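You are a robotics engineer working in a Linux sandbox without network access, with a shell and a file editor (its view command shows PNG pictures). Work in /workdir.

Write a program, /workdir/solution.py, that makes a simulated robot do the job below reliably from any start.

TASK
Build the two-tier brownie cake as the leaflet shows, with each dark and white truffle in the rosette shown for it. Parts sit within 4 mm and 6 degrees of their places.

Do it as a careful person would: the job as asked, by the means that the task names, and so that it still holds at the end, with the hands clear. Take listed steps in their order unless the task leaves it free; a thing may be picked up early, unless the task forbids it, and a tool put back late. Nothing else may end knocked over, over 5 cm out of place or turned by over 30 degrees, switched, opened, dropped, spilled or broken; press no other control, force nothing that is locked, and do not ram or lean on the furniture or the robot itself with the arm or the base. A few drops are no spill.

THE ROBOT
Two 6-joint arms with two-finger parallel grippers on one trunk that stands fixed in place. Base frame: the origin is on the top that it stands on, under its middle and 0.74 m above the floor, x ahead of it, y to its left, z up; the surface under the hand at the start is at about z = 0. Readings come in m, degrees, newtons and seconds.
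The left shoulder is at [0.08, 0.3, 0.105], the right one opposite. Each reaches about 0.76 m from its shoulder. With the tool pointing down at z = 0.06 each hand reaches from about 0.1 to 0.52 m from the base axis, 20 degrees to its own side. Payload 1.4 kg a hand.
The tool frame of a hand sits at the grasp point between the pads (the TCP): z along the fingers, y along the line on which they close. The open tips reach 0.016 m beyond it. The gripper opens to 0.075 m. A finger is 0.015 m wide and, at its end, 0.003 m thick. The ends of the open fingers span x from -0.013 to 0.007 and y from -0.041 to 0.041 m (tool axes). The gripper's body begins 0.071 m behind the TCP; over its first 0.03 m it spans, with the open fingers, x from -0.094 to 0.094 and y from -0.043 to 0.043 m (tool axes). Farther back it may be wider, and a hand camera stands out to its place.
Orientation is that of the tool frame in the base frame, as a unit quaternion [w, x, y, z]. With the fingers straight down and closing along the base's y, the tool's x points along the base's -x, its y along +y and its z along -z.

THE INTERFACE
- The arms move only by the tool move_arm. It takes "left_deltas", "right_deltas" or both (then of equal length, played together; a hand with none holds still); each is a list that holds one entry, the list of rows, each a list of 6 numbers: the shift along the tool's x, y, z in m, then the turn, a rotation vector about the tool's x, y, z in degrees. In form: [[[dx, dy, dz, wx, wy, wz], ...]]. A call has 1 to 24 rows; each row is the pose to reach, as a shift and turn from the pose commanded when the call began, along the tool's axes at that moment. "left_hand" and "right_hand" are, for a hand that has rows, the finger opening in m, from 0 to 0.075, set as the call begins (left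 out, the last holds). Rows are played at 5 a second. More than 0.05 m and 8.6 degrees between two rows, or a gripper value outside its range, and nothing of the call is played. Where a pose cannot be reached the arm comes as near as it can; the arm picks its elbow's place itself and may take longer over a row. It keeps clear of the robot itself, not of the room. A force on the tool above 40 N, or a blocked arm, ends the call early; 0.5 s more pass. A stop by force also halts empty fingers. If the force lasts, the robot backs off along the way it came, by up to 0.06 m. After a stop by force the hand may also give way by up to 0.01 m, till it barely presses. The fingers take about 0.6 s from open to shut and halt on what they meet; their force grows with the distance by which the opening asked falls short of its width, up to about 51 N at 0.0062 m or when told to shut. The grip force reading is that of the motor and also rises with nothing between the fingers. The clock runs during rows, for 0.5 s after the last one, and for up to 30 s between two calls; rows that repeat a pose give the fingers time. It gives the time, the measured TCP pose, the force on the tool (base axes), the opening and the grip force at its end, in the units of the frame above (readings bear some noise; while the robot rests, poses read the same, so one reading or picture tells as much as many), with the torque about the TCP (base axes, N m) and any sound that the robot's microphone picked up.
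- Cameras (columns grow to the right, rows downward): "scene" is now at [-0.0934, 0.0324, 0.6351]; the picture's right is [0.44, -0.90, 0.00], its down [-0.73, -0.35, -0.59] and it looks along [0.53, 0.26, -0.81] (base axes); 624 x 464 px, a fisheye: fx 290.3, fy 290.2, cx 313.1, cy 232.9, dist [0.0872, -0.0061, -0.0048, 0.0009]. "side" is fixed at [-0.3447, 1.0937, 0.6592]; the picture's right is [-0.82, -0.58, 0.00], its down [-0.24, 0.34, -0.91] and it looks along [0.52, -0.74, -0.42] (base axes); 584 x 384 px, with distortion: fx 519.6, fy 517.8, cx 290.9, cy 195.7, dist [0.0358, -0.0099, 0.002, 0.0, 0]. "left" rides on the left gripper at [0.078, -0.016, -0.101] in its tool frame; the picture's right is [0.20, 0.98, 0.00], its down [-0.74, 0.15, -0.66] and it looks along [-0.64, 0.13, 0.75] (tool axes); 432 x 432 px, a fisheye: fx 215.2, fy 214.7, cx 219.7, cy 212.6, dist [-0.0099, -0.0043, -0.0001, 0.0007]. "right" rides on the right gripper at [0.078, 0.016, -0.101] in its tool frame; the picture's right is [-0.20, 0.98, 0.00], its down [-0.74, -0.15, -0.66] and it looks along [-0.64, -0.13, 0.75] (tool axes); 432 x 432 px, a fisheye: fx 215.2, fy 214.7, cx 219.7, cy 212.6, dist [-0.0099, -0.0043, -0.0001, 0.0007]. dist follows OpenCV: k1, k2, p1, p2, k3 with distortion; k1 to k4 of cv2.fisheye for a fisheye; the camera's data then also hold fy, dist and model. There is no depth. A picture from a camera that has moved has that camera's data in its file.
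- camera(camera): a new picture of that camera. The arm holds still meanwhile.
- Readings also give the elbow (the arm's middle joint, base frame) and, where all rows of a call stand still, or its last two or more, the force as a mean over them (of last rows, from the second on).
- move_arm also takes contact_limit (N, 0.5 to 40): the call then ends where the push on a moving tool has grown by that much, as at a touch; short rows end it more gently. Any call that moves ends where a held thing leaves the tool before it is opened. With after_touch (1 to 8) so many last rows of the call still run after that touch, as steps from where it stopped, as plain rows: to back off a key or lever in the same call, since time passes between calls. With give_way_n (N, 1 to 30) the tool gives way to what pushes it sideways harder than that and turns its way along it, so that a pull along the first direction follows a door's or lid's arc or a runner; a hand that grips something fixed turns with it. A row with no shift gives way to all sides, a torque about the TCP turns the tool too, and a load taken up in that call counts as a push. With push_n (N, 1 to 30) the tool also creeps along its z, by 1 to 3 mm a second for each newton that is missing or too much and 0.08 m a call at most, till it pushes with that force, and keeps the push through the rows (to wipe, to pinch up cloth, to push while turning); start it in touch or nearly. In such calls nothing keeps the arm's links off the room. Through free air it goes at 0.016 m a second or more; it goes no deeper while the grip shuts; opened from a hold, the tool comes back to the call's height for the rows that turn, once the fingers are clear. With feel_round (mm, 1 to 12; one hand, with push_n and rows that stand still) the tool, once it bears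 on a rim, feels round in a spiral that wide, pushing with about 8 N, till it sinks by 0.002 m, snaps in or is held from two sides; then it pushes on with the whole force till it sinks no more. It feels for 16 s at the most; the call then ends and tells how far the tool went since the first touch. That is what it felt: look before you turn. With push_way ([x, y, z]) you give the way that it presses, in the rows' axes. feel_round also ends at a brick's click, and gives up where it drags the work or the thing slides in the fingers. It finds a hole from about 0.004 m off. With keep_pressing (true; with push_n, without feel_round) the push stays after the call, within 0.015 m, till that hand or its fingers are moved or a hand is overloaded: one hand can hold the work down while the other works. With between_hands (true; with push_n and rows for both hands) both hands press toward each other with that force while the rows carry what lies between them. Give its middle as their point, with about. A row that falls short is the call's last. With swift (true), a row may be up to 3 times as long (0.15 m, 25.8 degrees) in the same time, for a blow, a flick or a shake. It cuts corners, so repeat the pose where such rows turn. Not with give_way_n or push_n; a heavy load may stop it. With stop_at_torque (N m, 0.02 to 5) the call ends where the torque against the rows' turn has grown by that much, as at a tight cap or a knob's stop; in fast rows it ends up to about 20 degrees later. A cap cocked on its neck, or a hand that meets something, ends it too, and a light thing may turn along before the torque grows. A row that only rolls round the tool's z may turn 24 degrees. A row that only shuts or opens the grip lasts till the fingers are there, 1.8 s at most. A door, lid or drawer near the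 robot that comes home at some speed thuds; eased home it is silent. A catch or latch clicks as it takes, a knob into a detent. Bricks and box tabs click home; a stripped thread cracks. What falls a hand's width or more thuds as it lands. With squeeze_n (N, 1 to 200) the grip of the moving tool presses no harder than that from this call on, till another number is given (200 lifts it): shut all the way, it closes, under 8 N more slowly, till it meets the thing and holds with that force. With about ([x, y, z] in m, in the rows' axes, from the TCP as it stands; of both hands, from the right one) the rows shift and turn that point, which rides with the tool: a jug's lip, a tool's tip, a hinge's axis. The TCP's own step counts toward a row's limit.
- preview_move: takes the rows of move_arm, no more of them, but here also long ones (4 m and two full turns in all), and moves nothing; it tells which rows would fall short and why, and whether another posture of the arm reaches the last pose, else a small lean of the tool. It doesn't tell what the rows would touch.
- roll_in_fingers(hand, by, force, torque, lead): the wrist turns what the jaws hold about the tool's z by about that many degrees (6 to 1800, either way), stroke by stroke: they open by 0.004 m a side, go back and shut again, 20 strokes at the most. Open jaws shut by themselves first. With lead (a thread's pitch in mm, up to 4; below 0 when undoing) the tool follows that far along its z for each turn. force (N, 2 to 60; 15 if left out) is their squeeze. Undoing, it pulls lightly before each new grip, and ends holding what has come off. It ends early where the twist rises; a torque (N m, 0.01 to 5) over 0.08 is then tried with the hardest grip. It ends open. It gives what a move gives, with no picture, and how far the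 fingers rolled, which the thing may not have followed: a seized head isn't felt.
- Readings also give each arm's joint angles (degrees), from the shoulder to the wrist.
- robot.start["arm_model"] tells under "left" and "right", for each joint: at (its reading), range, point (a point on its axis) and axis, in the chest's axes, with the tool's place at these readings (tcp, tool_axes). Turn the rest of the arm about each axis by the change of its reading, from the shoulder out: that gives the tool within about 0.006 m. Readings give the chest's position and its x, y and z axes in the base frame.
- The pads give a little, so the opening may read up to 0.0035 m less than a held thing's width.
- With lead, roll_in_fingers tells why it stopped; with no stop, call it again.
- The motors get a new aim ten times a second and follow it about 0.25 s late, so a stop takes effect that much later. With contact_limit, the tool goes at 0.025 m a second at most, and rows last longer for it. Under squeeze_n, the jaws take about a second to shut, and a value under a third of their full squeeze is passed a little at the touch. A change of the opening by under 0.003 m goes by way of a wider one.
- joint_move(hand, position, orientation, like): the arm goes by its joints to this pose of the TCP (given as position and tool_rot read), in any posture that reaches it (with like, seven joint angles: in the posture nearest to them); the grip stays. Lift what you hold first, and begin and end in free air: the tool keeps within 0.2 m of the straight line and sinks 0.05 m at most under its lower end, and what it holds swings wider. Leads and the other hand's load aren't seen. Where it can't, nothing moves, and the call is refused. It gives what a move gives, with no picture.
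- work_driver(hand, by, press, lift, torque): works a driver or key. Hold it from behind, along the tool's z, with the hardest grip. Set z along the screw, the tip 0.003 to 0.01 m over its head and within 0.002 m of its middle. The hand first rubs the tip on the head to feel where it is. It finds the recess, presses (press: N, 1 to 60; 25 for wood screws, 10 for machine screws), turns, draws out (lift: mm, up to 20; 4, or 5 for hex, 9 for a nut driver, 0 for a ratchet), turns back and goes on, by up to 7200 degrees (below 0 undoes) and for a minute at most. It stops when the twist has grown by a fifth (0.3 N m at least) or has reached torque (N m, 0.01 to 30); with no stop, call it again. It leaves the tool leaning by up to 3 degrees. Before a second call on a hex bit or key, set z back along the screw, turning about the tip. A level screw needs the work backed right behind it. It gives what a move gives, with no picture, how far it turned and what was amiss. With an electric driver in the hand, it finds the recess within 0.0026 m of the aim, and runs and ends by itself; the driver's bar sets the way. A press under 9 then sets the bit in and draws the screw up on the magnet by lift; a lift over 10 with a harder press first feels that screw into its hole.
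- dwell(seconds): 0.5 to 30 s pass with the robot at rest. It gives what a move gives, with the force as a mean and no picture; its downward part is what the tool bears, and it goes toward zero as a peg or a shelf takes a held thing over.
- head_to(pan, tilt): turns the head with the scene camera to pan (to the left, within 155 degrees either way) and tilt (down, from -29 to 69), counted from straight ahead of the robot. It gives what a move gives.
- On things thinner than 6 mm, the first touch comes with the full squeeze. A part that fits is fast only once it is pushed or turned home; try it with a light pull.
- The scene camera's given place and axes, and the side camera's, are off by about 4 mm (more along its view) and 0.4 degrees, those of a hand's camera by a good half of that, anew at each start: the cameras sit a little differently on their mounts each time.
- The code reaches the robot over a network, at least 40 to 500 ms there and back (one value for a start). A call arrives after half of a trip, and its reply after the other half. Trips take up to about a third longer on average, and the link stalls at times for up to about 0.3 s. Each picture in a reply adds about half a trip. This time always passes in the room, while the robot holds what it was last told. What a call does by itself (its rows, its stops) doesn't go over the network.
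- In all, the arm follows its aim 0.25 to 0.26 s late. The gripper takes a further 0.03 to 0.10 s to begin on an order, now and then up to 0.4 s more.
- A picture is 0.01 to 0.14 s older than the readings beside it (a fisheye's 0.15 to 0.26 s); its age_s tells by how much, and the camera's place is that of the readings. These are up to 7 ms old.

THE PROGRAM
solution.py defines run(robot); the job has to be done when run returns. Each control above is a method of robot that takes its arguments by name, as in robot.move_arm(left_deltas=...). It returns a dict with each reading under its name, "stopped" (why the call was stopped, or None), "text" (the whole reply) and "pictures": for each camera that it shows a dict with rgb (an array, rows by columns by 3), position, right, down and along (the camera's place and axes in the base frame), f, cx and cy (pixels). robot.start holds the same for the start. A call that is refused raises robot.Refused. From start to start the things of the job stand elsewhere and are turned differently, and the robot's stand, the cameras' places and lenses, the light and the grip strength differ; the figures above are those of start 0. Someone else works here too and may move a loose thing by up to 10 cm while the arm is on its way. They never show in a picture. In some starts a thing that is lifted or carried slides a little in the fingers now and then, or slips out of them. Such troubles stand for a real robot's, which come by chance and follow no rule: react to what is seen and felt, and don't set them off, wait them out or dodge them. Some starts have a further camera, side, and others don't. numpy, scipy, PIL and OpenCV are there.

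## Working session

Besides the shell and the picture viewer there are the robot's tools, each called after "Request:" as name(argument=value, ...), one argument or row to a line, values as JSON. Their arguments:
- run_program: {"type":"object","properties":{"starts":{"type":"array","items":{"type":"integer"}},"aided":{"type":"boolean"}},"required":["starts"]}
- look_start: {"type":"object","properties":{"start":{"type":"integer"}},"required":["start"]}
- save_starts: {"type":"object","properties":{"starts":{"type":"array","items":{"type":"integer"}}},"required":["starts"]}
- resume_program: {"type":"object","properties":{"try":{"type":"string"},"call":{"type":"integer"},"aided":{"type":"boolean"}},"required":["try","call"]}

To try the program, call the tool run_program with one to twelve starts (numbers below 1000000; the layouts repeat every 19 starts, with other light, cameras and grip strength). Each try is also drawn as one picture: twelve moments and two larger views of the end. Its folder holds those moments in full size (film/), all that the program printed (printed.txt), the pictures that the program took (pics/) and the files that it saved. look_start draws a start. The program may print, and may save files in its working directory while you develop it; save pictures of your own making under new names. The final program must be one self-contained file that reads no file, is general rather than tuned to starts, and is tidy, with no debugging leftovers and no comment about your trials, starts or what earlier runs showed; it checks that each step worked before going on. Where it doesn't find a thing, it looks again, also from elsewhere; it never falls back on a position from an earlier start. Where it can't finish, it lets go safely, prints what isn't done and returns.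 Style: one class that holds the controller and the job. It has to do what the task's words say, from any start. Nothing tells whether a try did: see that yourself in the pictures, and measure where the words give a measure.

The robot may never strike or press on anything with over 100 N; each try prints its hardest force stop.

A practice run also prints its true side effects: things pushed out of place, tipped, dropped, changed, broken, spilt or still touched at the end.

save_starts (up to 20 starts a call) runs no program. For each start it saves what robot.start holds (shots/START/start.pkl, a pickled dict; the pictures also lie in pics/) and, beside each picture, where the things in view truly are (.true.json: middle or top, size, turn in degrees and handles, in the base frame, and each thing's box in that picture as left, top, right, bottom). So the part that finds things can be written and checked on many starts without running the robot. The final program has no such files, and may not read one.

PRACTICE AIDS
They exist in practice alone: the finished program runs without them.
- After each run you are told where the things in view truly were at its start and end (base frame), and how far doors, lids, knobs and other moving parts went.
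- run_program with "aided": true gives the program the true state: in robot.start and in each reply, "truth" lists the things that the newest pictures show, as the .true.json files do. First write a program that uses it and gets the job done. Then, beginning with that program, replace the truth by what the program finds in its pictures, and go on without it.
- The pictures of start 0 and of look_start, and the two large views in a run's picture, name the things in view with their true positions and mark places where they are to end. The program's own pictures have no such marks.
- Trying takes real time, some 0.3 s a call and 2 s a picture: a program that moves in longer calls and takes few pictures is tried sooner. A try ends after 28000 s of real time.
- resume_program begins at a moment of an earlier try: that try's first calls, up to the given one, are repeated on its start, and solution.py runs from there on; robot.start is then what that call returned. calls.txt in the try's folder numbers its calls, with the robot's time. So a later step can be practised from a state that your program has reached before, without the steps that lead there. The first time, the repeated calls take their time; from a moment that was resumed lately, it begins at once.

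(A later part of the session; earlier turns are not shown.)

```bash
cd /workdir; cat src/e_motion.py
```

```text
# ------------------------------------------------------------------ the controller and the job

class Trouble(Exception):
    """A step did not work; the caller looks again and tries anew."""


class CakeBuilder:
    def __init__(self, robot):
        self.robot = robot
        self.random = np.random.default_rng(0)
        self.arms = [make_arm(name, robot.start) for name in ("left", "right")]
        self.note(robot.start)
        self.scene_errors = np.zeros(6)
        self.things = [Record(kind=sort, T=None, base=None, site=None) for sort in LOOSE]
        self.things += [Record(kind=sort, T=None, base=self.the(on), local=local, site=None) for sort, on, local in STORED]
        self.cake = self.the(CAKE)
        doubts = [ARM_DOUBT, ARM_DOUBT, spread(5, 0.45)] + [LOST] * len(self.things)
        self.doubt = np.diag(np.concatenate(doubts) ** 2)
        slots = np.split(np.arange(len(self.doubt)), np.cumsum([len(part) for part in doubts]))
        self.arms[0].slots, self.arms[1].slots, self.scene_slots = slots[:3]
        for thing, own in zip(self.things, slots[3:]):
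            thing.slots, thing.failed = own, []
        self.greys = {}

    # -------------------------------------------------------------- where the things are

    def the(self, sort):
        return next(thing for thing in self.things if thing.kind is sort)

    def is_held(self, thing):
        return any(thing is arm.held for arm in self.arms)

    def missing(self):
        return [thing for thing in self.things if thing.T is None and thing.base is None and not self.is_held(thing)]

    def put(self, thing, T, base=None):
        """Notes a thing's new pose, on the table or on a base that it then moves with; None if it is not known."""
        thing.T, thing.base, thing.site = T, base, None
        thing.local = None if base is None else inverse(base.T) @ T
        self.doubt[thing.slots] = self.doubt[:, thing.slots] = 0
        self.doubt[thing.slots, thing.slots] = LOST ** 2
        self.settle()

    def settle(self):
        for thing in self.things:
            if thing.base is not None:
                thing.T = None if thing.base.T is None else thing.base.T @ thing.local

    def bodies(self, *but):
        """All things whose place is known, those in a hand too."""
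        poses = [(thing, thing.T) for thing in self.things if thing.T is not None]
        poses += [(arm.held, self.tool(arm) @ arm.grip) for arm in self.arms if arm.held]
        return [placed(body, T) for thing, T in poses if not any(thing is one for one in but) for body in thing.kind.bodies]

    # -------------------------------------------------------------- readings

    def call(self, control, **arguments):
        try:
            reply = getattr(self.robot, control)(**arguments)
        except self.robot.Refused as refusal:
            raise Trouble(f"{control} was refused: {refusal}") from None
        self.note(reply)
        return reply

    def note(self, reply):
        """Takes the motors' angles from the joint readings, refined by the tool's pose; both are rounded."""
        for arm in self.arms:
            if f"{arm.name}_position" in reply:
                turn = Rotation.from_quat(np.roll(reply[f"{arm.name}_tool_rot"], -1)).as_rotvec()
                arm.reading = pose(reply[f"{arm.name}_position"], turn)
                arm.angles, arm.width = list(reply[f"{arm.name}_joint angles"]), reply[f"{arm.name}_grip_width"]
                angles, grain = np.array(arm.angles)[JOINTS], spread(0.05, 0.035)
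                effect, miss = levers(arm, angles) / grain, gap(arm.reading, read_tool(arm, angles)) / grain
                self.locate(arm, angles + np.linalg.solve(effect @ effect.T + np.eye(6) / 0.04 ** 2, effect @ miss))

    def locate(self, arm, motors):
        """The links follow the motors only once the play between them is taken up."""
        arm.motors = motors
        arm.aim = arm.aim if arm.synced else motors
        arm.q = arm.q.clip(motors - PLAY, motors + PLAY)

    def tool(self, arm):
        return true_tool(arm, arm.q)

    def other(self, arm):
        return self.arms[arm is self.arms[0]]

    # -------------------------------------------------------------- moving

    def sync(self, arm):
        """Rows count from the pose last commanded; a move by joints makes that pose known."""
        aim = arm.motors
        T = read_tool(arm, aim)
        self.call("joint_move", hand=arm.name, position=T[:3, 3].tolist(), like=arm.angles,
                  orientation=np.roll(Rotation.from_matrix(T[:3, :3]).as_quat(), 1).tolist())
        arm.aim, arm.synced = aim, True

    def play(self, arm, aims, opening=None, **options):
        """Sends the motors through these aims, one row each, or more where a step is long."""
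        if opening is not None:
            arm.opening = float(np.clip(opening, 0, OPEN))
            options[f"{arm.name}_hand"] = arm.opening
        aims = np.vstack([arm.aim, aims])
        poses = read_tool(arm, aims)
        steps = gap(poses[1:], poses[:-1])
        counts = 1 + np.maximum(np.linalg.norm(steps[:, :3], axis=1) / 0.046, np.linalg.norm(steps[:, 3:], axis=1) / 0.14)
        aims = np.vstack([np.linspace(a, b, int(n) + 1)[1:] for a, b, n in zip(aims, aims[1:], counts)])
        for first in range(0, len(aims), 24):
            part = aims[first:first + 24]
            rows = gap(inverse(read_tool(arm, arm.aim)) @ read_tool(arm, part), np.eye(4)) / ([1] * 3 + [DEG] * 3)
            for aim in part:
                arm.aim, arm.q = aim, arm.q.clip(aim - 2 * FRICTION - PLAY, aim + 2 * FRICTION + PLAY)
            reply = self.call("move_arm", **{f"{arm.name}_deltas": [rows.tolist()]}, **options)
            short = [key for key in reply if "out of reach" in key]
            if reply["stopped"] or short:
                arm.aim, arm.synced = arm.motors, False
                raise Trouble(f"the {arm.name} arm stopped: {reply['stopped'] or reply[short[0]]}")

    def drive(self, arm, path, rest=3, free=True, **options):
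        """Follows the postures, aiming each joint ahead by as much as its friction has lately held it back.

        Only a move that is free of any touch, and comes to rest, tells about the friction.
        """
        if not arm.synced:
            self.sync(arm)
        last, aims = arm.q, [arm.aim]
        for q in path:
            moving = np.abs(q - last) > 0.05
            arm.way, last = np.where(moving, np.sign(q - last), arm.way), np.where(moving, q, last)
            aims.append(np.where(moving, last + arm.sag + arm.way * (arm.friction + PLAY), aims[-1]))
        self.play(arm, aims[1:] + aims[-1:] * rest, **options)
        if rest and free:
            lag = (arm.aim - arm.motors - arm.sag - arm.way * arm.friction).clip(-0.3, 0.3) * (aims[-1] != aims[0])
            arm.sag = (arm.sag + 0.35 * lag).clip(-0.5, 0.5)
            arm.friction = (arm.friction + 0.2 * lag * arm.way).clip(0.6 * FRICTION, 1.5 * FRICTION)

    def slide(self, arm, goal, step=0.012, **options):
        """Moves the tool straight to the goal."""
        start = self.tool(arm)
        way = gap(goal, start)
        count = int(max(np.linalg.norm(way[:3]) / step, np.linalg.norm(way[3:]) / (4 * DEG))) + 1
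        parts = np.linspace(0, 1, count + 1)[1:, None]
        poses = pose(start[:3, 3] + parts * way[:3], parts * way[3:]) @ pose(-start[:3, 3]) @ start
        path, _ = solve(arm, poses, arm.q)
        if leeway(arm, path).min() < min(-1.5, leeway(arm, arm.q) - 0.5):
            raise Trouble(f"the {arm.name} arm cannot reach there")
        self.drive(arm, path, **options)

    def line_up(self, arm, goal, point, turn_deg, height):
        """Creeps on, that high over the goal, until lowering the shoulder alone takes this point of the tool there.

        A joint that starts jerks, the more so if it has to turn back; so as few of them move as will do.
        """
        grain = spread(0.4, [1.5, 1.5, turn_deg])
        choices = np.array([(a, 1, *b) for a, *b in product((0, 1), repeat=5)])
        for _ in range(6):
            T, effect = self.tool(arm), levers(arm, arm.q, point) / grain
            miss = np.r_[(carry(goal, point[None]) - carry(T, point[None]))[0], gap(goal, T)[3:]] / grain
            steps = miss @ np.linalg.pinv(effect * choices[..., None])
            jerks = np.where(steps * arm.way > 0, 0.06, 0.09 + PLAY / 4) * choices * [1, 0, 1, 1, 1, 1]
            best = (((miss - steps @ effect) ** 2).sum(1) + jerks ** 2 @ (effect ** 2).sum(1)).argmin()
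            self.say("  lu", (miss - miss[2] / effect[1, 2] * effect[1]) * grain * ([1e3] * 3 + [57] * 3), "h %.1f" % (-miss[2] * .4), steps[best], level=3)  #DEV
            if best == 0 or np.linalg.norm(miss - steps[0] @ effect) < 1.5:
                break
            step = steps[best]
            step[1] += height / grain[2] / effect[1, 2]
            step[1] *= abs(step[1]) > 0.25
            self.drive(arm, [arm.q + step])

    def sink(self, arm, point, z):
        """Lowers this point of the tool to the height z by the shoulder alone, which does not stray sideways."""
        drop = z - carry(self.tool(arm), point[None])[0, 2]
        step = np.eye(6)[1] * drop / levers(arm, arm.q, point)[1, 2]
        self.drive(arm, np.linspace(arm.q, arm.q + step, int(abs(drop) / 0.003) + 2)[1:], free=False)

    def set_fingers(self, arm, opening, rows=3, **options):
        """Opens or shuts the fingers with the motors at ease, so that the hand does not spring."""
        if not arm.synced:
            self.sync(arm)
        self.play(arm, [arm.motors + arm.sag] * rows, opening, **options)

    # -------------------------------------------------------------- finding a way

    def room(self, arm, q, opening, load=None, but=(), later=False):
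        """The least room round the arm in each of the postures q; later, the other arm will be parked."""
        balls = arm_balls(arm, q, opening, load)
        room = np.minimum(clearance(balls, self.bodies(arm.held, *but) + [POLE]),
                          (balls[..., 2] - balls[..., 3])[..., 2:].min(-1))
        trunk = np.concatenate([balls[..., :ELBOW, :3], balls[..., :1, :3] * [0, 0, 0.5] + arm.points[0] * [1, 1, 0]], -2)
        palm = balls[..., PALM:PALM + len(PALM_BALLS), None, :]
        folded = np.linalg.norm(palm[..., :3] - trunk[..., None, :, :], axis=-1) - palm[..., 3]
        mate = arm_balls(self.other(arm), PARKED if later else self.other(arm).q, OPEN)
        mate, own = mate[mate[:, 3] > 0.012], balls[..., np.r_[:PALM, PALM:balls.shape[-2]:3], :]
        apart = (cdist(own[..., :3].reshape(-1, 3), mate[:, :3]) - mate[:, 3]).min(1).reshape(own.shape[:-1]) - own[..., 3]
        return np.min([room, 4 * (folded.min((-1, -2)) - 0.056), apart.min(-1) - (0.04 if later else 0.025)], 0)

    def load(self, sort, grip):
        return np.c_[carry(grip, sort.balls[:, :3]), sort.balls[:, 3]]

    def travel(self, arm, goal, opening=None):
        """Takes the arm to the posture goal along the shortest way found that keeps clear; the fingers widen only there."""
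        load = self.load(arm.held.kind, arm.grip) if arm.held else None
        wider = opening is not None and opening > arm.opening
        weights = np.array([1, 1.2, 1, 0.7, 0.6, 0.5])
        floor = 0.1 if self.missing() else 0.05

        def rooms(path):
            """The room to all that is known, and the height over whatever may stand on the table unknown."""
            balls = arm_balls(arm, path, arm.width, load)[:, WRIST:]
            return np.array([self.room(arm, path, arm.width, load), (balls[..., 2] - balls[..., 3]).min(1) - floor])

        ends = rooms(np.array([arm.q, goal]))

        def trace(corners, step):
            run = np.r_[0, np.cumsum(np.linalg.norm(np.diff(corners, axis=0) * weights, axis=1) + 1e-6)]
            at = run[-1] * step(run[-1])
            return np.stack([np.interp(at, run, column) for column in corners.T], 1), at

        def is_clear(corners, margin):
            for spacing in (8, 1.5):
                path, at = trace(corners, lambda length: np.linspace(0, 1, int(length / spacing) + 2))
                needed = np.minimum(ends[:, :1] + at * 0.8 * MM, ends[:, 1:] + (at[-1] - at) * 0.8 * MM).clip(None, margin)
                if (rooms(path) < needed - 1.5 * MM).any():
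                    return False
            return True

        raises = np.array([[0, -a, a * k, -a * m, 0, 0] for a in (6, 13, 22, 34) for k, m in ((0, 0), (0.7, 0.3))] + [[0] * 6])
        plain = [np.array([arm.q, arm.q + a, goal + b, goal]) for a, b in product(raises, raises)]
        odd = [np.array([arm.q, arm.q + a, (arm.q + goal) / 2 + c, goal + b, goal]) for a, b, c in zip(
            self.random.choice(raises, 150), self.random.choice(raises, 150),
            self.random.normal([0, -25, 10, -15, 0, 0], [25, 15, 20, 20, 10, 20], (150, 6)))]
        for margin, ways in ((0.025, plain), (0.025, odd), (0.012, plain + odd)):
            ways = [way for way in ways if leeway(arm, way).min() >= min(0, leeway(arm, way[[0, -1]]).min())]
            for way in sorted(ways, key=lambda way: np.linalg.norm(np.diff(way, axis=0) * weights, axis=1).sum()):
                if is_clear(way, margin):
                    path, _ = trace(way, lambda length: (1 - np.cos(np.linspace(0, np.pi, int(length / 3.2) + 3)[1:])) / 2)
                    self.drive(arm, path, opening=None if wider else opening)
                    if wider:
                        self.play(arm, [arm.aim] * 2, opening)
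                    return
        raise Trouble(f"no clear way for the {arm.name} arm")

    def park(self, arm, swing=0):
        goal = PARKED + np.eye(6)[0] * swing
        if np.abs(arm.q - goal).max() > 4:
            self.travel(arm, goal)

    def go(self, arm, q, opening=None):
        self.park(self.other(arm))
        self.travel(arm, q, opening)
```

```bash
cd /workdir; cat src/f_look.py
```

```text
    # -------------------------------------------------------------- looking

    def eye(self, arm, source, errors):
        """A camera's true pose: a hand camera's from the arm's posture, the scene camera's from its given pose."""
        if arm is None:
            return source @ pose(errors[..., :3], errors[..., 3:])
        return true_tool(arm, source, errors) @ arm.mount @ pose(errors[..., 12:15], errors[..., 15:])

    def look(self, arm=None, masked=True):
        """A view from this arm's hand, or from the head."""
        name = arm.name if arm else "scene"
        picture = self.call("camera", camera=name)["pictures"][name]
        given = camera_pose(picture)
        if arm:
            arm.mount = inverse(arm.reading) @ given if arm.mount is None else arm.mount
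            self.doubt[arm.slots[:6], arm.slots[:6]] += 0.02 ** 2
            self.locate(arm, solve(arm, given @ inverse(arm.mount), arm.motors, read_tool, 3)[0])
        view = make_view(picture, given)
        view.arm, view.source = arm, arm.q if arm else given
        self.refresh(view)
        for each in self.arms if masked else []:
            balls = arm_balls(each, each.q, each.width)[:ELBOW + 3 if each is arm else None]
            balls = np.vstack([balls, beads(50, (0, 0, 20), (0, 0, 70)) + np.r_[each.points[0, :2], 0, 0]])
            distances = np.linalg.norm(balls[:, :3] - view.T[:3, 3], axis=1)
            sizes = view.focus[0] * (balls[:, 3] + (0.006 if each.calibrated else 0.014)) / distances
            for pixel, size in zip(project(view, balls[:, :3]), sizes):
                cv2.circle(view.blind, tuple(pixel.clip(-5000, 5000).astype(int).tolist()), int(size) + 1, 1, -1)
        grey = table_grey(view, self.bodies())
        self.greys[name] = self.greys.get(name, np.full(3, 128)) if grey is None else grey
        view.hue = hues(view.tone, self.greys[name])
        return view

    def refresh(self, view):
        arm = view.arm
        view.T = self.eye(arm, view.source, arm.errors if arm else self.scene_errors)
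        if arm:
            view.tool = true_tool(arm, view.source)
            view.bodies = hand_bodies(view.tool, arm.width)

    def learn(self, view, thing, fit):
        """A Kalman step on the errors of arms and cameras and on the things' places, from one view of one thing."""
        arm = view.arm
        errors = arm.errors if arm else self.scene_errors
        own = np.r_[arm.slots if arm else self.scene_slots, thing.slots]
        seen = inverse(view.T) @ fit.T

        def nudged(T, change):
            return upright(T[:3, 3] + change * [1, 1, 0], change[..., 2] / DEG) @ pose(-T[:3, 3]) @ T

        def misfit(x):
            return gap(self.eye(arm, view.source, errors + x[..., :-3]) @ seen, nudged(thing.T, x[..., -3:]))

        loose = spread(0.3, 0.06) if thing is self.cake else spread(8, 2) if thing.kind is LEAFLET else spread(0.5 if arm else 3, 0.3)
        noise = np.linalg.inv(fit.info + np.eye(6)) * (1 if thing is self.cake else 2) + np.diag(loose ** 2)
        for moved in (False, True):
            doubt = self.doubt.copy()
            doubt[thing.slots, thing.slots] += moved * LOST ** 2
            x = np.zeros(len(doubt))
            for _ in range(3):
                slope = (misfit(x[own] + 1e-5 * np.eye(len(own))) - misfit(x[own])).T / 1e-5
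                surprise = slope @ x[own] - misfit(x[own])
                wander = slope[:, :6] * (0.07 if arm else 0)
                expected = slope @ doubt[np.ix_(own, own)] @ slope.T + noise + wander @ wander.T
                gain = doubt[:, own] @ slope.T @ np.linalg.inv(expected)
                x = gain @ surprise
            fit.surprise = surprise @ np.linalg.solve(expected, surprise); fit.moved = moved
            if fit.surprise < 40:
                self.doubt = doubt - gain @ expected @ gain.T
                self.scene_errors = self.scene_errors + x[self.scene_slots]
                for each in self.arms:
                    each.errors = each.errors + x[each.slots]
                for each in self.things:
                    each.T = None if each.T is None else nudged(each.T, x[each.slots])
                self.settle()
                self.refresh(view)
                fit.T = view.T @ seen
                return True
        return False

    def see(self, view, thing, rough=False):
        """Finds the thing near its known place and learns from it; returns its pose as this view shows it, or None."""
        sort, bodies = thing.kind, self.bodies(thing)
        if thing.base is not None and thing.base.kind in (RACK, HOLDER):
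            T = self.see(view, thing.base)
            return None if T is None else T @ thing.local
        near = spread([5, 5, 2], [0.6, 0.6, 3]), lambda: level_moves(view, thing.T, 0.013)
        wide = spread(30, 6), lambda: camera_swings(view, thing.T)
        for doubt, moves in [wide] if rough else [near, wide] if sort is CAKE and view.arm else [near]:
            fit = match(view, sort, thing.T, doubt, bodies, moves())
            self.last = fit  #DEV
            if fit.score < 0.5 or fit.share < (0.12 if sort is CAKE else 0.3):
                continue
            if thing.base is not None:
                return fit.T
            if colouring(view, sort, fit.T, bodies) > 0.25 and self.learn(view, thing, fit):
                steady = match(view, sort, thing.T, spread([2, 2, 0.6], [0.15, 0.15, 1]), bodies)
                return steady.T if steady.score > 0.5 else fit.T
        return None

    def review(self, view):
        """Follows the things on the table that this view shows, drops those that are gone and looks for the missing."""
        for thing in self.things:
            if thing.T is None or thing.base is not None or (view.arm and thing.kind is LEAFLET):
                continue
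            points, bodies = carry(thing.T, thing.kind.patches[0][0]), self.bodies(thing)
            close = not view.arm or np.linalg.norm(thing.T[:3, 3] - view.T[:3, 3]) < 0.35
            if close and visible(view, points, bodies, 4 * MM).mean() > 0.7 and self.see(view, thing) is None:
                if colouring(view, thing.kind, thing.T, bodies) < 0.35 or not (view.arm or thing is self.cake):
                    self.say("GONE", thing.kind.name, thing.T[:3, 3] * 1e3)  #DEV
                    self.put(thing, None)
        for thing in self.missing():
            fit = sighting(view, thing.kind, self.bodies()) if thing.kind.ring is not None else None
            if fit:
                self.say("found", thing.kind.name, fit.T[:3, 3] * 1e3, "m%.2f s%.2f h%.2f" % (fit.merit, fit.score, fit.share), level=2)  #DEV
                self.put(thing, upright(fit.T[:3, 3] * [1, 1, 0], heading(fit.T[:3, 0])))
                self.learn(view, thing, fit)

    def survey(self):
        """Looks over the table from the head, and from the hands, swinging the arms about while anything is missing."""
        ready = [arm for arm in self.arms if arm.calibrated]
        for swing in (0, -60, -95, -30, 50) if ready else (0, -60):
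            for arm in self.arms:
                self.park(arm, swing)
            for arm in [None] + ready:
                self.review(self.look(arm))
                if not self.missing():
                    return

    def require(self, thing):
        if thing.T is None:
            raise Trouble(f"the {thing.kind.name} is not to be seen")

    def face(self, arm, target, turn, pitch, distance):
        """Brings the hand's camera, clear of everything, to see the target before the fingertips, nearly as wished."""
        wishes = np.array(list(product(range(-90, 91, 15), range(0, 61, 10), (0.06, 0.09, 0.11, 0.13, 0.16, 0.2, 0.25, 0.32))))
        turns, pitches, distances = wishes.T
        poses = pointing(target, heading(target - arm.points[0]) + turns, pitches) @ pose(-np.outer(distances, UP) - [0.035, 0, 0])
        q, good = solve(arm, poses)
        good[good] = self.room(arm, q[good], OPEN, later=True) > (0.025 if arm.calibrated else 0.045)
        if not good.any():
            raise Trouble(f"the {arm.name} hand finds no place to look from")
        self.go(arm, q[good][(np.abs(wishes[good] - [turn, pitch, distance]) @ [0.5, 1, 400]).argmin()], OPEN)

    def calibrate(self, arm):
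        """Learns the arm's errors by viewing the cake from several sides."""
        wishes = [(0, 20, 0.12), (-60, 10, 0.11), (60, 10, 0.11), (45, 40, 0.12), (0, 0, 0.09), (-45, 40, 0.12), (0, 40, 0.2)]
        seen = 0
        for wish in wishes + wishes[:3]:
            self.face(arm, self.cake.T[:3, 3] + CAKE_TOP * UP, *wish)
            if self.see(self.look(arm), self.cake, rough=seen < 3) is None:
                self.say("cake not seen %.2f %.2f" % (self.last.score, self.last.share))  #DEV
                self.survey()
                self.require(self.cake)
            else:
                seen += 1
            if seen == len(wishes):
                break
        arm.calibrated = seen >= 3
```

```bash
cd /workdir; cat src/g_handle.py
```

```text
    # -------------------------------------------------------------- planning a move

    def strain(self, arm, poses, heights, opening, but, load=None, shut=None):
        """How awkward these tool poses are, each also raised by the heights; infinite where one cannot be had.

        The load must be clear at the last height, and the fingers, when shut to that width, at the first.
        """
        stack = np.stack([lifted(poses, height) for height in heights], 1)
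        q, good = solve(arm, stack)
        good = good.all(1)
        cost = np.full(len(poses), np.inf)
        if good.any():
            kept = q[good]
            room = self.room(arm, kept, opening, but=but, later=True).min(1)
            if load is not None:
                room = np.minimum(room, self.room(arm, kept[:, -1], opening, load, but, later=True))
            if shut is not None:
                room = np.minimum(room, self.room(arm, kept[:, 0], shut, but=but, later=True))
            reach = np.linalg.norm(poses[good, :2, 3] - arm.points[0, :2], axis=1)
            cost[good] = ((kept[:, 0, 5] / 70) ** 2 + ((kept[:, 0, 4] - 90) / 30) ** 2 + (reach / 0.48) ** 4
                          + (10 - leeway(arm, kept).min(1)).clip(0) / 4 + (12 - room / MM).clip(0) / 3
                          + np.where(room > 2 * MM, 0, np.inf) + np.where(leeway(arm, kept).min(1) > 1.5, 0, np.inf))
        return cost, q[:, -1]

    def grasps(self, thing):
        """Tool poses whose fingers close on the thing, with their pitches."""
        sort, T = thing.kind, thing.T
        yaws = heading(T[:3, 0]) + (np.array([0, 180]) if sort is PLAQUE else np.arange(0, 360, 15))
        yaws, pitches = np.array(list(product(yaws, range(-48, 65, 4) if sort is PLAQUE else range(-32, 73, 8)))).T
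        rise = sort.tips + (5 * np.cos(pitches * DEG) + 8 * np.abs(np.sin(pitches * DEG))) * MM
        return pointing(T[:3, 3] + np.outer(rise, UP), yaws, pitches) @ pose([MM, 0, -11 * MM]), pitches

    def landings(self, arm, thing, grip, seats, entry):
        """How awkward it is to put the thing, held with this grip, in each of the seats."""
        sort = thing.kind
        heights = [6 * MM, entry + 0.01, max(entry + APPROACH, sort.height - sort.tips + 0.008)]
        return self.strain(arm, seats @ inverse(grip), heights, sort.width + LETTING_GO, [thing],
                           self.load(sort, grip), sort.width)[0]

    def plan(self, thing, seats, entry):
        """The easiest way for one hand to take the thing to one of the seats, or None."""
        sort, best = thing.kind, None
        poses, pitches = self.grasps(thing)
        for arm in self.arms:
            costs, above = self.strain(arm, poses, [2 * MM, hover(sort) / 2, hover(sort)], gape(sort), [thing], shut=sort.width)
            costs += ((pitches - 8) / 22) ** 2 + 50 * (not arm.calibrated)
            for failure in thing.failed:
                costs += 10 * (failure.arm is arm) * (np.linalg.norm(gap(poses, failure.grasp)[:, 3:], axis=1) < 20 * DEG)
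            tried = set()
            for k in np.argsort(costs)[:np.isfinite(costs).sum()]:
                grip = inverse(poses[k]) @ thing.T
                key = tuple((grip[:3, 0 if sort is PLAQUE else 2] * 2).round(1))
                if key in tried or (best and costs[k] > best.cost):
                    continue
                tried.add(key)
                cost = costs[k] + self.landings(arm, thing, grip, seats, entry).min()
                if cost < (best.cost if best else np.inf):
                    best = Record(cost=cost, thing=thing, seats=seats, arm=arm, grip=grip, grasp=poses[k], above=above[k])
                    best.pitch = pitches[k]  #DEV
        return best

    def free_spots(self, thing, near):
        """Poses in which the thing can be left on the table, with room for the fingers: for each spot all its turns."""
        places = table_points(0.045, (0.16, 0.5), (-0.45, 0.46))
        size = np.linalg.norm(thing.kind.balls[:, :2], axis=1).max() + thing.kind.balls[0, 3]
        balls = np.c_[places + 0.01 * UP, np.full(len(places), size)]
        places = places[clearance(balls[:, None], self.bodies(thing)) > 0.035]
        detours = np.linalg.norm(places - [0.3, 0, 0], axis=1) + 0.5 * np.linalg.norm(places - near, axis=1)
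        return upright(places[np.argsort(detours)[:16], None], np.arange(0.0, 360, 20))

    def relay(self, thing, seats, entry):
        """The first of two moves by way of the table, for a thing that no grasp takes easily to its seats; or None."""
        best = None
        for turns in self.free_spots(thing, thing.T[:3, 3]):
            for spots in turns[::2, None] if thing.kind is PLAQUE else [turns]:
                second = self.plan(Record(kind=thing.kind, T=spots[0], failed=[]), seats, entry)
                first = second and (not best or second.cost < best.cost) and self.plan(thing, spots, 0)
                if first:
                    first.cost = max(first.cost, second.cost)
                    best = easiest([best, first])
            if best and best.cost < AWKWARD / 2:
                break
        return best

    # -------------------------------------------------------------- picking up

    def pick(self, plan):
        arm, thing, sort = plan.arm, plan.thing, plan.thing.kind
        thing.failed.append(plan)
        self.go(arm, plan.above, gape(sort))
        for last in (False, True):
            view = self.look(arm)
            if not last:
                self.review(view)
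            T = None if thing.T is None else self.see(view, thing)
            self.tell("see", thing, T)  #DEV
            if T is None or np.linalg.norm(gap(T, plan.grasp @ plan.grip)[:3]) > 0.025:
                raise Trouble(f"the {sort.name} is not where it was")
            grasp = pose(carry(T, sort.tips * UP[None])[0] - carry(thing.T, sort.tips * UP[None])[0]) @ thing.T @ inverse(plan.grip)
            if self.room(arm, solve(arm, lifted(grasp, 2 * MM), arm.q)[0], gape(sort), but=[thing]) < -2 * MM:
                raise Trouble(f"there is no room round the {sort.name}")
            if not last:
                self.slide(arm, lifted(grasp, hover(sort) - 0.012))
        self.slide(arm, lifted(grasp, 0.008), step=0.008)
        for _ in range(3):
            self.slide(arm, grasp, step=0.004)
            if np.abs(gap(self.tool(arm), grasp)[:3]).max() < 1.2 * MM:
                break
        self.say("at grasp", gap(self.tool(arm), grasp) * ([1e3] * 3 + [57] * 3), level=2)  #DEV
        grip = centred(inverse(self.tool(arm)) @ T, sort)
        self.set_fingers(arm, 0, rows=7, squeeze_n=sort.squeeze)
        if not sort.width - 5 * MM < arm.width < sort.width + 3 * MM:
            raise Trouble(f"the fingers did not close on the {sort.name}")
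        self.put(thing, None)
        arm.held, arm.grip, arm.taken = thing, grip, grip
        self.slide(arm, lifted(self.tool(arm), 0.02), step=0.005, rest=0, free=False)
        self.slide(arm, lifted(self.tool(arm), hover(sort) - 0.02))
        thing.failed.pop()

    def see_load(self, view, pressed=False):
        """Measures how the held thing sits between the fingers.

        One camera cannot tell a slide downward from a shift toward it. So the fit keeps close to the grip
        as it was taken, unless the thing has clearly slid, or was pressed on something and may have swung.
        """
        arm, sort = view.arm, view.arm.held.kind
        if arm.width < sort.width - 5 * MM:
            raise Trouble(f"the {sort.name} has slipped out")
        axes = upright(view.tool[:3, 3], heading(view.tool[:3, 1]) - 90)

        def fit(level, down, swing, shifts, swings=(0,)):
            T = view.tool @ arm.taken
            moves = pose(block(shifts[0], (0,), shifts[1])[:, None], np.outer(swings, [0, DEG, 0])).reshape(-1, 4, 4)
            shade = [placed(SHADED_TOP, T)] if sort is PILLAR else []
            found = match(view, sort, T, spread([level, 0.5, down], [0.6, swing, 0.6]), self.bodies(arm.held) + shade,
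                          axes @ moves @ inverse(axes), axes, 0.6 * MM)
            self.say("  load", gap(inverse(axes) @ found.T, inverse(axes) @ T) * ([1e3] * 3 + [57] * 3), "s%.2f h%.2f w%.1f" % (found.score, found.share, arm.width * 1e3), self.versus(sort, found.T), level=2)  #DEV
            return found

        near = np.arange(-3, 3.1, 0.5)
        best = fit(3, 0.7, 5, (2 * near, [0]), 2 * near) if pressed else fit(1.2, 1, 1.5, (near, [0]))
        if not pressed:
            slid = fit(0.5, 8, 0.5, ([0], np.arange(-20, 0, 0.5)))
            if (view.tool @ arm.taken - slid.T)[2, 3] > 3.5 * MM and slid.score > max(best.score - 0.05, 0.5):
                self.say("SLID", (view.tool @ arm.taken - slid.T)[2, 3] * 1e3)  #DEV
                best, pressed = slid, True
        if best.score > 0.4:
            arm.grip = inverse(view.tool) @ best.T
            arm.taken = arm.grip if pressed else arm.taken

    def see_sockets(self, arm):
        """Shows the plate's underside to the other hand, to learn how its three sockets are turned."""
        mate, plans = self.other(arm), []
        for place in block((240, 310), np.array([0, 70, 140]) * arm.side, (230, 260, 290)):
            toward = heading(mate.points[0] - place)
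            yaws, pitches = np.array(list(product(toward + 180 + np.arange(-45, 46, 15), (80, 90, 100)))).T
            tools = pointing(place, yaws, pitches) @ pose([0.05, 0, -0.085])
            more, viewing = self.strain(mate, tools, [0], OPEN, [])
            more += ((pitches - 95) / 20) ** 2
            ways, leans, spins = np.array(list(product(toward + np.arange(-75, 76, 25), (15, 28), range(0, 360, 30)))).T
            plates = upright(place, ways) @ pose(turn=np.outer(leans, [0, -DEG, 0])) @ upright([0, 0, 0], spins)
            costs, shown = self.strain(arm, plates @ inverse(arm.grip), [0], arm.width, [], self.load(PLATE, arm.grip))
            slant = np.arccos(plates[:, :3, 2] @ unit(place - (tools @ mate.mount)[:, :3, 3]).T) / DEG
            total = costs[:, None] + more + ((slant - 45).clip(0) / 7) ** 2
            k, m = np.unravel_index(total.argmin(), total.shape)
            self.say("  show", place * 1e3, total[k, m].round(1), slant[k, m].round(), level=3)  #DEV
            plans.append((total[k, m], shown[k], viewing[m]))
        for cost, shown, viewing in sorted(plans, key=lambda plan: plan[0])[:4]:
            if np.isfinite(cost):
                self.go(arm, shown)
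                self.see_load(self.look(arm))
                self.travel(mate, viewing, OPEN)
                view, T = self.look(mate, masked=False), self.tool(arm) @ arm.grip
                shifts, yaws = np.linspace(-8, 8, 13) * MM, np.arange(-60.0, 60, 3)
                moves = upright(np.array(list(product(shifts, shifts, [0])))[:, None], yaws).reshape(-1, 4, 4)
                fit = match(view, SOCKETS, T, spread(4, [1.5, 1.5, 60]), [], T @ moves @ inverse(T), T)
                self.say("sockets", gap(inverse(T) @ fit.T, np.eye(4)) * ([1e3] * 3 + [57] * 3), "s%.2f h%.2f yaw %.1f" % (fit.score, fit.share, heading(fit.T[:3, 0])), self.versus(PLATE, fit.T))  #DEV
                if fit.score > 0.6 and fit.share > 0.6:
                    spin = upright([0, 0, 0], heading((inverse(T) @ fit.T)[:3, 0]))
                    arm.grip, arm.taken = arm.grip @ spin, arm.taken @ spin
                    return
        raise Trouble("the plate's sockets could not be seen")
```

```bash
cd /workdir; cat src/h_place.py
```

```text
    # -------------------------------------------------------------- putting in place

    def seats(self, site):
        self.require(self.the(site.on))
        return self.the(site.on).T @ site.T @ site.spins

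    def see_seat(self, view, site, spin):
        """Where this view shows the place of a part; what it goes on is sought anew if it has been moved."""
        support = self.the(site.on)
        if support is not self.cake:
            self.see(view, self.cake)
        T = self.see(view, support)
        self.tell("see", support, T)  #DEV
        if T is None:
            raise Trouble(f"the {support.kind.name} is not where it was")
        return T @ site.T @ spin

    def place(self, arm, site):
        thing, seats = arm.held, self.seats(site)
        costs = self.landings(arm, thing, arm.grip, seats, site.entry)
        if not np.isfinite(costs.min()):
            self.set_down(arm)
            raise Trouble(f"the {thing.kind.name} cannot be put in place as it was held")
        spin, seat = site.spins[costs.argmin()], seats[costs.argmin()]
        self.go(arm, solve(arm, lifted(seat, site.entry + APPROACH) @ inverse(arm.grip))[0])
        for attempt, nudge in enumerate(np.vstack([np.zeros((2, 3)), around(3) * 1.5 * MM, around(3, 60) * 2.5 * MM])):
            for last in (False, True):
                view = self.look(arm)
                self.see_load(view, pressed=attempt > 0 and not last)
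                seat = self.see_seat(view, site, spin)
                goal, foot = pose(nudge) @ lifted(seat, site.entry - 0.003) @ inverse(arm.grip), arm.grip[:3, 3]
                if not last:
                    q = solve(arm, goal, arm.q)[0]
                    self.slide(arm, true_tool(arm, q + np.eye(6)[1] * 0.01 / levers(arm, q, foot)[1, 2]), step=0.005)
            self.line_up(arm, goal, foot, 1.5 if len(site.spins) <= 3 else 8, 0.007)
            self.sink(arm, foot, seat[2, 3] + site.entry - 0.007)
            height = self.lower(arm, seat, site.entry)
            self.say("seat" if height < SEATED else "BLOCKED", (self.tool(arm) @ arm.grip - seat)[:3, 3] * 1e3)  #DEV
            if height < SEATED:
                break
            # It stands on the rim, which tells how high its foot really is in the hand.
            error = height - site.entry + MM
            arm.taken = arm.grip = inverse(self.tool(arm)) @ lifted(self.tool(arm) @ arm.grip, -0.7 * error * (0.003 < abs(error) < 0.009))
            self.slide(arm, lifted(seat, site.entry + 0.012) @ inverse(arm.grip), step=0.005)
        else:
            raise Trouble(f"the {thing.kind.name} does not go in")
        self.let_go(arm, self.the(site.on).T @ site.T @ spin, self.the(site.on))
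        self.inspect(arm, thing, site, spin)

    def lower(self, arm, seat, entry):
        """Lowers the load step by step till it bears, and wiggles it if it sticks past the rim. Returns its height then."""
        def height():
            return (self.tool(arm) @ arm.grip)[2, 3] - seat[2, 3]

        stalls = 0
        self.say("sunk", (self.tool(arm) @ arm.grip - seat)[:3, 3] * 1e3, level=2)  #DEV
        while -0.002 < height() < entry - 0.0015 and stalls < (2 if height() > 0.0025 else 1):
            before = height()
            goal = lifted(seat, max(before - 0.007, -0.005)) @ inverse(arm.grip)
            if stalls:
                self.say("  wiggle", height() * 1e3)  #DEV
                circle = pose(np.vstack([around(8)] * 2) * 2 * MM) @ goal
                self.drive(arm, solve(arm, circle, arm.q)[0], rest=0)
            self.slide(arm, goal, step=0.0035, free=False)
            self.say("  down", (self.tool(arm) @ arm.grip - seat)[:3, 3] * 1e3, level=3)  #DEV
            stalls = stalls + 1 if before - height() < 0.002 else 0
        return height()

    def set_down(self, arm, spots=None):
        """Leaves the held thing in the handiest of these poses on the table, or on any free spot."""
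        thing = arm.held
        spots = self.free_spots(thing, self.tool(arm)[:3, 3]).reshape(-1, 4, 4) if spots is None else spots
        costs = self.landings(arm, thing, arm.grip, spots, 0)
        if not np.isfinite(costs).any():
            raise Trouble(f"there is no place for the {thing.kind.name} on the table")
        spot = spots[costs.argmin()]
        self.go(arm, solve(arm, lifted(spot, 2 * APPROACH) @ inverse(arm.grip))[0])
        view = self.look(arm)
        self.see_load(view)
        self.review(view)
        if not np.isfinite(self.landings(arm, thing, arm.grip, spot[None], 0)[0]):
            raise Trouble(f"the place for the {thing.kind.name} is no longer free")
        for height in (0.015, 0.007):
            self.slide(arm, lifted(spot, height) @ inverse(arm.grip), step=0.006)
        if self.lower(arm, spot, APPROACH) > 2 * SEATED:
            raise Trouble(f"the {thing.kind.name} does not come down on the table")
        self.let_go(arm, spot)

    def let_go(self, arm, T, base=None):
        thing = arm.held
        self.set_fingers(arm, 0, rows=1)
        self.put(thing, T, base)
        arm.held = None
        self.set_fingers(arm, thing.kind.width + LETTING_GO, rows=4)
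        self.slide(arm, lifted(self.tool(arm), 0.012), step=0.005, rest=0)
        self.slide(arm, lifted(self.tool(arm), thing.kind.height - thing.kind.tips))

    def inspect(self, arm, thing, site, spin):
        """Counts the step as done if the part is seen in its place, from here or else from another side."""
        sort, support, fits = thing.kind, thing.base, []
        for turn in (None, 50, -50):
            if turn is not None:
                self.face(arm, thing.T[:3, 3] + sort.height * UP, turn, 20, 0.06)
            view = self.look(arm)
            seat = self.see_seat(view, site, spin)
            fit = match(view, sort, seat, spread([2.5, 2.5, 1.5], 3), self.bodies(thing), level_moves(view, seat, 0.008))
            self.say("CHECK", thing.kind.name, gap(fit.T, seat) * ([1e3] * 3 + [57] * 3), "s%.2f h%.2f" % (fit.score, fit.share), self.versus(thing.kind, seat))  #DEV
            if fit.score > (0.75 if sort is PILLAR else 0.5) and fit.share > 0.2:
                if np.linalg.norm(gap(fit.T, seat)[:3]) < 4 * MM and tilt(fit.T) < 5:
                    thing.site = site
                    return
                fits.append(support.T @ site.T @ spin @ inverse(seat) @ fit.T)
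        self.put(thing, *((fits[-1], support) if fits else (None,)))
        raise Trouble(f"the {sort.name} is not in its place")

    # -------------------------------------------------------------- the job

    def do_step(self, site):
        """Fetches a part for the site and puts it there, or at least brings it nearer."""
        arm = next((arm for arm in self.arms if arm.held), None)
        if arm is None:
            if any(thing.kind is site.kind for thing in self.missing()):
                self.survey()
            seats = self.seats(site)
            parts = [thing for thing in self.things if thing.kind is site.kind and thing.site is None and thing.T is not None]
            plan = easiest(self.plan(thing, seats, site.entry) for thing in parts)
            if plan is None or plan.cost > AWKWARD:
                first = easiest(self.relay(thing, seats, site.entry) for thing in parts)
                if first and (plan is None or first.cost < plan.cost - 2):
                    self.say("=== RELAY", site.kind.name, first.arm.name, "pitch", first.pitch, "cost %.1f" % first.cost, first.seats[0, :2, 3] * 1e3)  #DEV
                    self.pick(first)
                    return self.set_down(first.arm, first.seats)
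            if plan is None:
                raise Trouble(f"no {site.kind.name} can be taken to its place")
            self.say("===", site.kind.name, plan.arm.name, "pitch", plan.pitch, "cost %.1f" % plan.cost)  #DEV
            arm = plan.arm
            self.pick(plan)
        if site.kind is PLATE:
            self.see_sockets(arm)
        self.place(arm, site)

    def recover(self):
        """After trouble: frees the hands of what they do not hold, raises them and looks over the table."""
        for arm in self.arms:
            self.set_fingers(arm, 0 if arm.held else arm.opening, rows=2)
            if arm.held and arm.width < arm.held.kind.width - 5 * MM:
                arm.held = None
            if not arm.held and arm.opening == 0:
                self.set_fingers(arm, arm.width + LETTING_GO)
            if self.room(arm, arm.q, arm.width, self.load(arm.held.kind, arm.grip) if arm.held else None) < 0.01:
                self.slide(arm, lifted(self.tool(arm), 0.04), free=False)
        self.survey()

    def undone(self):
        return [site for site in STEPS if not any(thing.site is site for thing in self.things)]

    def build(self):
        self.call("head_to", pan=0, tilt=54)
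        tries, upset = 0, True
        while self.undone() and tries < 10:
            site = self.undone()[0]
            try:
                if upset:
                    self.recover()
                for arm in self.arms:
                    if not arm.calibrated:
                        self.require(self.cake)
                        self.calibrate(arm)
                    if arm.held and tries % 4 == 3:
                        self.set_down(arm)
                self.do_step(site)
                upset = False
            except Trouble as trouble:
                self.say("TROUBLE", trouble)  #DEV
                upset = True
            tries = tries + 1 if any(site is one for one in self.undone()) else 0
        self.finish()

    def finish(self):
        """Leaves what is still held on the table, takes the hands away and tells what is not done."""
        for arm, _ in product(self.arms, range(3)):
            try:
                if arm.held:
                    self.set_down(arm)
                self.park(arm)
            except Trouble as trouble:
                print("While clearing away:", trouble)
        if self.undone():
            print("Not done:", ", ".join(site.kind.name for site in self.undone()))
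```

```bash
cd /workdir; ./sd 17 60 1 | head -60; cat runs/017_start60/printed.txt | tail -20
```

```text
[42] === pillar left pitch 16.0 cost 2.2
[67] seat [1.6 -1.6 -2.1]
[72] CHECK pillar [0.4 0.2 0.2 0.1 0.2 -0.1] s0.90 h0.59 TRUE [3 1 0] tilt 0 yaw 166.0
[72] === pillar left pitch 8.0 cost 1.9
[94] seat [0.7 -0.9 -1.7]
[99] CHECK pillar [0.2 -0 0.2 -0 0.2 -0.3] s0.97 h0.60 TRUE [2 1 1] tilt 0 yaw -59.0
[99] === pillar left pitch 8.0 cost 0.9
[123] seat [1.3 -1.3 -1.9]
[128] CHECK pillar [0.2 0 0 0.2 0.6 0] s0.96 h0.60 TRUE [2 1 0] tilt 0 yaw -135.0
[128] === white truffle right pitch 8.0 cost 2.8
[150] seat [0.8 1.2 2.1]
[155] CHECK white truffle [-0 1.7 0.6 -0.4 -0.5 0.2] s0.92 h0.51 TRUE [2 -1 -0] tilt 0 yaw -38.0
[155] === dark truffle left pitch 16.0 cost 3.7
[183] seat [0.6 -1.4 -0.7]
[188] CHECK dark truffle [0.8 -0.5 0.1 -0.1 0.3 0.2] s1.00 h0.37 TRUE [1 1 0] tilt 0 yaw 169.0
[188] === white truffle right pitch 24.0 cost 5.0
[212] seat [0.4 1.2 -0.4]
[217] CHECK white truffle [1.3 1.4 0.8 -0.1 0.3 0.1] s1.00 h0.30 TRUE [2 1 0] tilt 0 yaw 121.0
[217] === dark truffle right pitch 24.0 cost 4.9
[242] seat [1 1.7 -1.5]
[247] CHECK dark truffle [1.5 0.7 0.6 -0.2 0.6 -0.1] s0.79 h0.42 TRUE [2 0 1] tilt 0 yaw -7.0
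[247] === white truffle right pitch -16.0 cost 6.8
[268] seat [0.9 0.5 -1.6]
[273] CHECK white truffle [0.7 -0.1 0.3 0.3 -0.2 0.2] s1.00 h0.57 TRUE [3 1 -0] tilt 0 yaw 175.0
[273] === dark truffle right pitch 8.0 cost 2.4
[296] seat [1.1 -0.3 -1]
[301] CHECK dark truffle [-0.4 -0.6 -0 0.3 -0.4 -0] s0.79 h0.51 TRUE [1 -1 -0] tilt 0 yaw 37.0
[301] === plaque right pitch 12.0 cost 3.9
[320] seat [-0.2 -0.7 -1.9]
[325] CHECK plaque [-0.1 0.5 -0.2 -2.3 1.7 0.9] s0.81 h0.59 TRUE [2 -3 0] tilt 0 yaw -90.0
[325] === tier plate left pitch 16.0 cost 2.7
[344] sockets [-0.9 0.5 -2.4 -1.2 0.6 -22.8] s0.92 h1.00 yaw -70.6 TRUE [1 2 1] tilt 28 yaw 176.0
[354] seat [0.1 -0.7 2.1]
[359] CHECK tier plate [0 -0.5 1.8 0.3 0 -0.9] s0.93 h1.00 TRUE [2 0 0] tilt 0 yaw 150.0
[359] === brownie layer left pitch 24.0 cost 4.6
[364] NOTE stopped in row 5 (left hand): the force on the tool passed its limit at 40 N (the readings are from after the stop); the commanded pose is now the measured one
[364] TROUBLE the left arm stopped: stopped in row 5 (left hand): the force on the tool passed its limit at 40 N (the readings are from after the stop); the commanded pos
[366] TROUBLE the left arm cannot reach there
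[367] TROUBLE the left arm cannot reach there
[368] TROUBLE the left arm cannot reach there
[369] TROUBLE the left arm cannot reach there
[370] TROUBLE the left arm cannot reach there
[371] TROUBLE the left arm cannot reach there
[372] TROUBLE the left arm cannot reach there
[373] TROUBLE the left arm cannot reach there
[374] TROUBLE the left arm cannot reach there
[377] cpu 25
Not done: brownie layer, coffee sponge layer, iced top layer, candle
1[377 840s] cpu 25 troubles 10 
```

```bash
cd /workdir; for s in 40 43 53 54 57; do echo "--- $s"; ./sd 17 $s 1 | grep -E "TROUBLE|RELAY|SLID|wiggle|BLOCKED|NOTE|GONE|not seen|cpu"; done
```

```text
--- 40
[308] === RELAY plaque right pitch 12.0 cost 2.8 [295 -0]
[317] TROUBLE the fingers did not close on the plaque
[324] === RELAY plaque left pitch 16.0 cost 3.8 [295 45]
[531] cpu 44
--- 43
[258] TROUBLE the left arm cannot reach there
[293] === RELAY plaque right pitch 12.0 cost 2.8 [295 -0]
[415] TROUBLE the left arm cannot reach there
[416] TROUBLE the left arm cannot reach there
[417] TROUBLE the left arm cannot reach there
[418] TROUBLE the left arm cannot reach there
[419] TROUBLE the left arm cannot reach there
[420] TROUBLE the left arm cannot reach there
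[421] TROUBLE the left arm cannot reach there
[464] TROUBLE the iced top layer is not where it was
[469] === RELAY iced top layer right pitch 16.0 cost 3.5 [295 -0]
[550] cpu 39
--- 53
[274] === RELAY dark truffle right pitch 8.0 cost 2.3 [340 -0]
[325] === RELAY plaque right pitch 12.0 cost 3.0 [295 -45]
[488] SLID 7.660987701977151
[518] BLOCKED [-0 -1 13.8]
[529] TROUBLE the right arm cannot reach there
[531] TROUBLE the right arm cannot reach there
[533] TROUBLE the right arm cannot reach there
[535] TROUBLE the right arm cannot reach there
[537] TROUBLE the right arm cannot reach there
[539] TROUBLE the right arm cannot reach there
[541] TROUBLE the right arm cannot reach there
[543] TROUBLE the right arm cannot reach there
[545] TROUBLE the right arm cannot reach there
[547] TROUBLE the right arm cannot reach there
[547] cpu 58
--- 54
[198] GONE white truffle [315 -455.9 0]
[198] TROUBLE the white truffle is not where it was
[229] TROUBLE no clear way for the left arm
[476] cpu 38
--- 57
[65] SLID 5.274617097846254
[399] NOTE stopped in row 6 (right hand): the held thing left the tool; the commanded pose is now the measured one []
[399] TROUBLE the right arm stopped: stopped in row 6 (right hand): the held thing left the tool; the commanded pose is now the measured one
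[503] cpu 33
```

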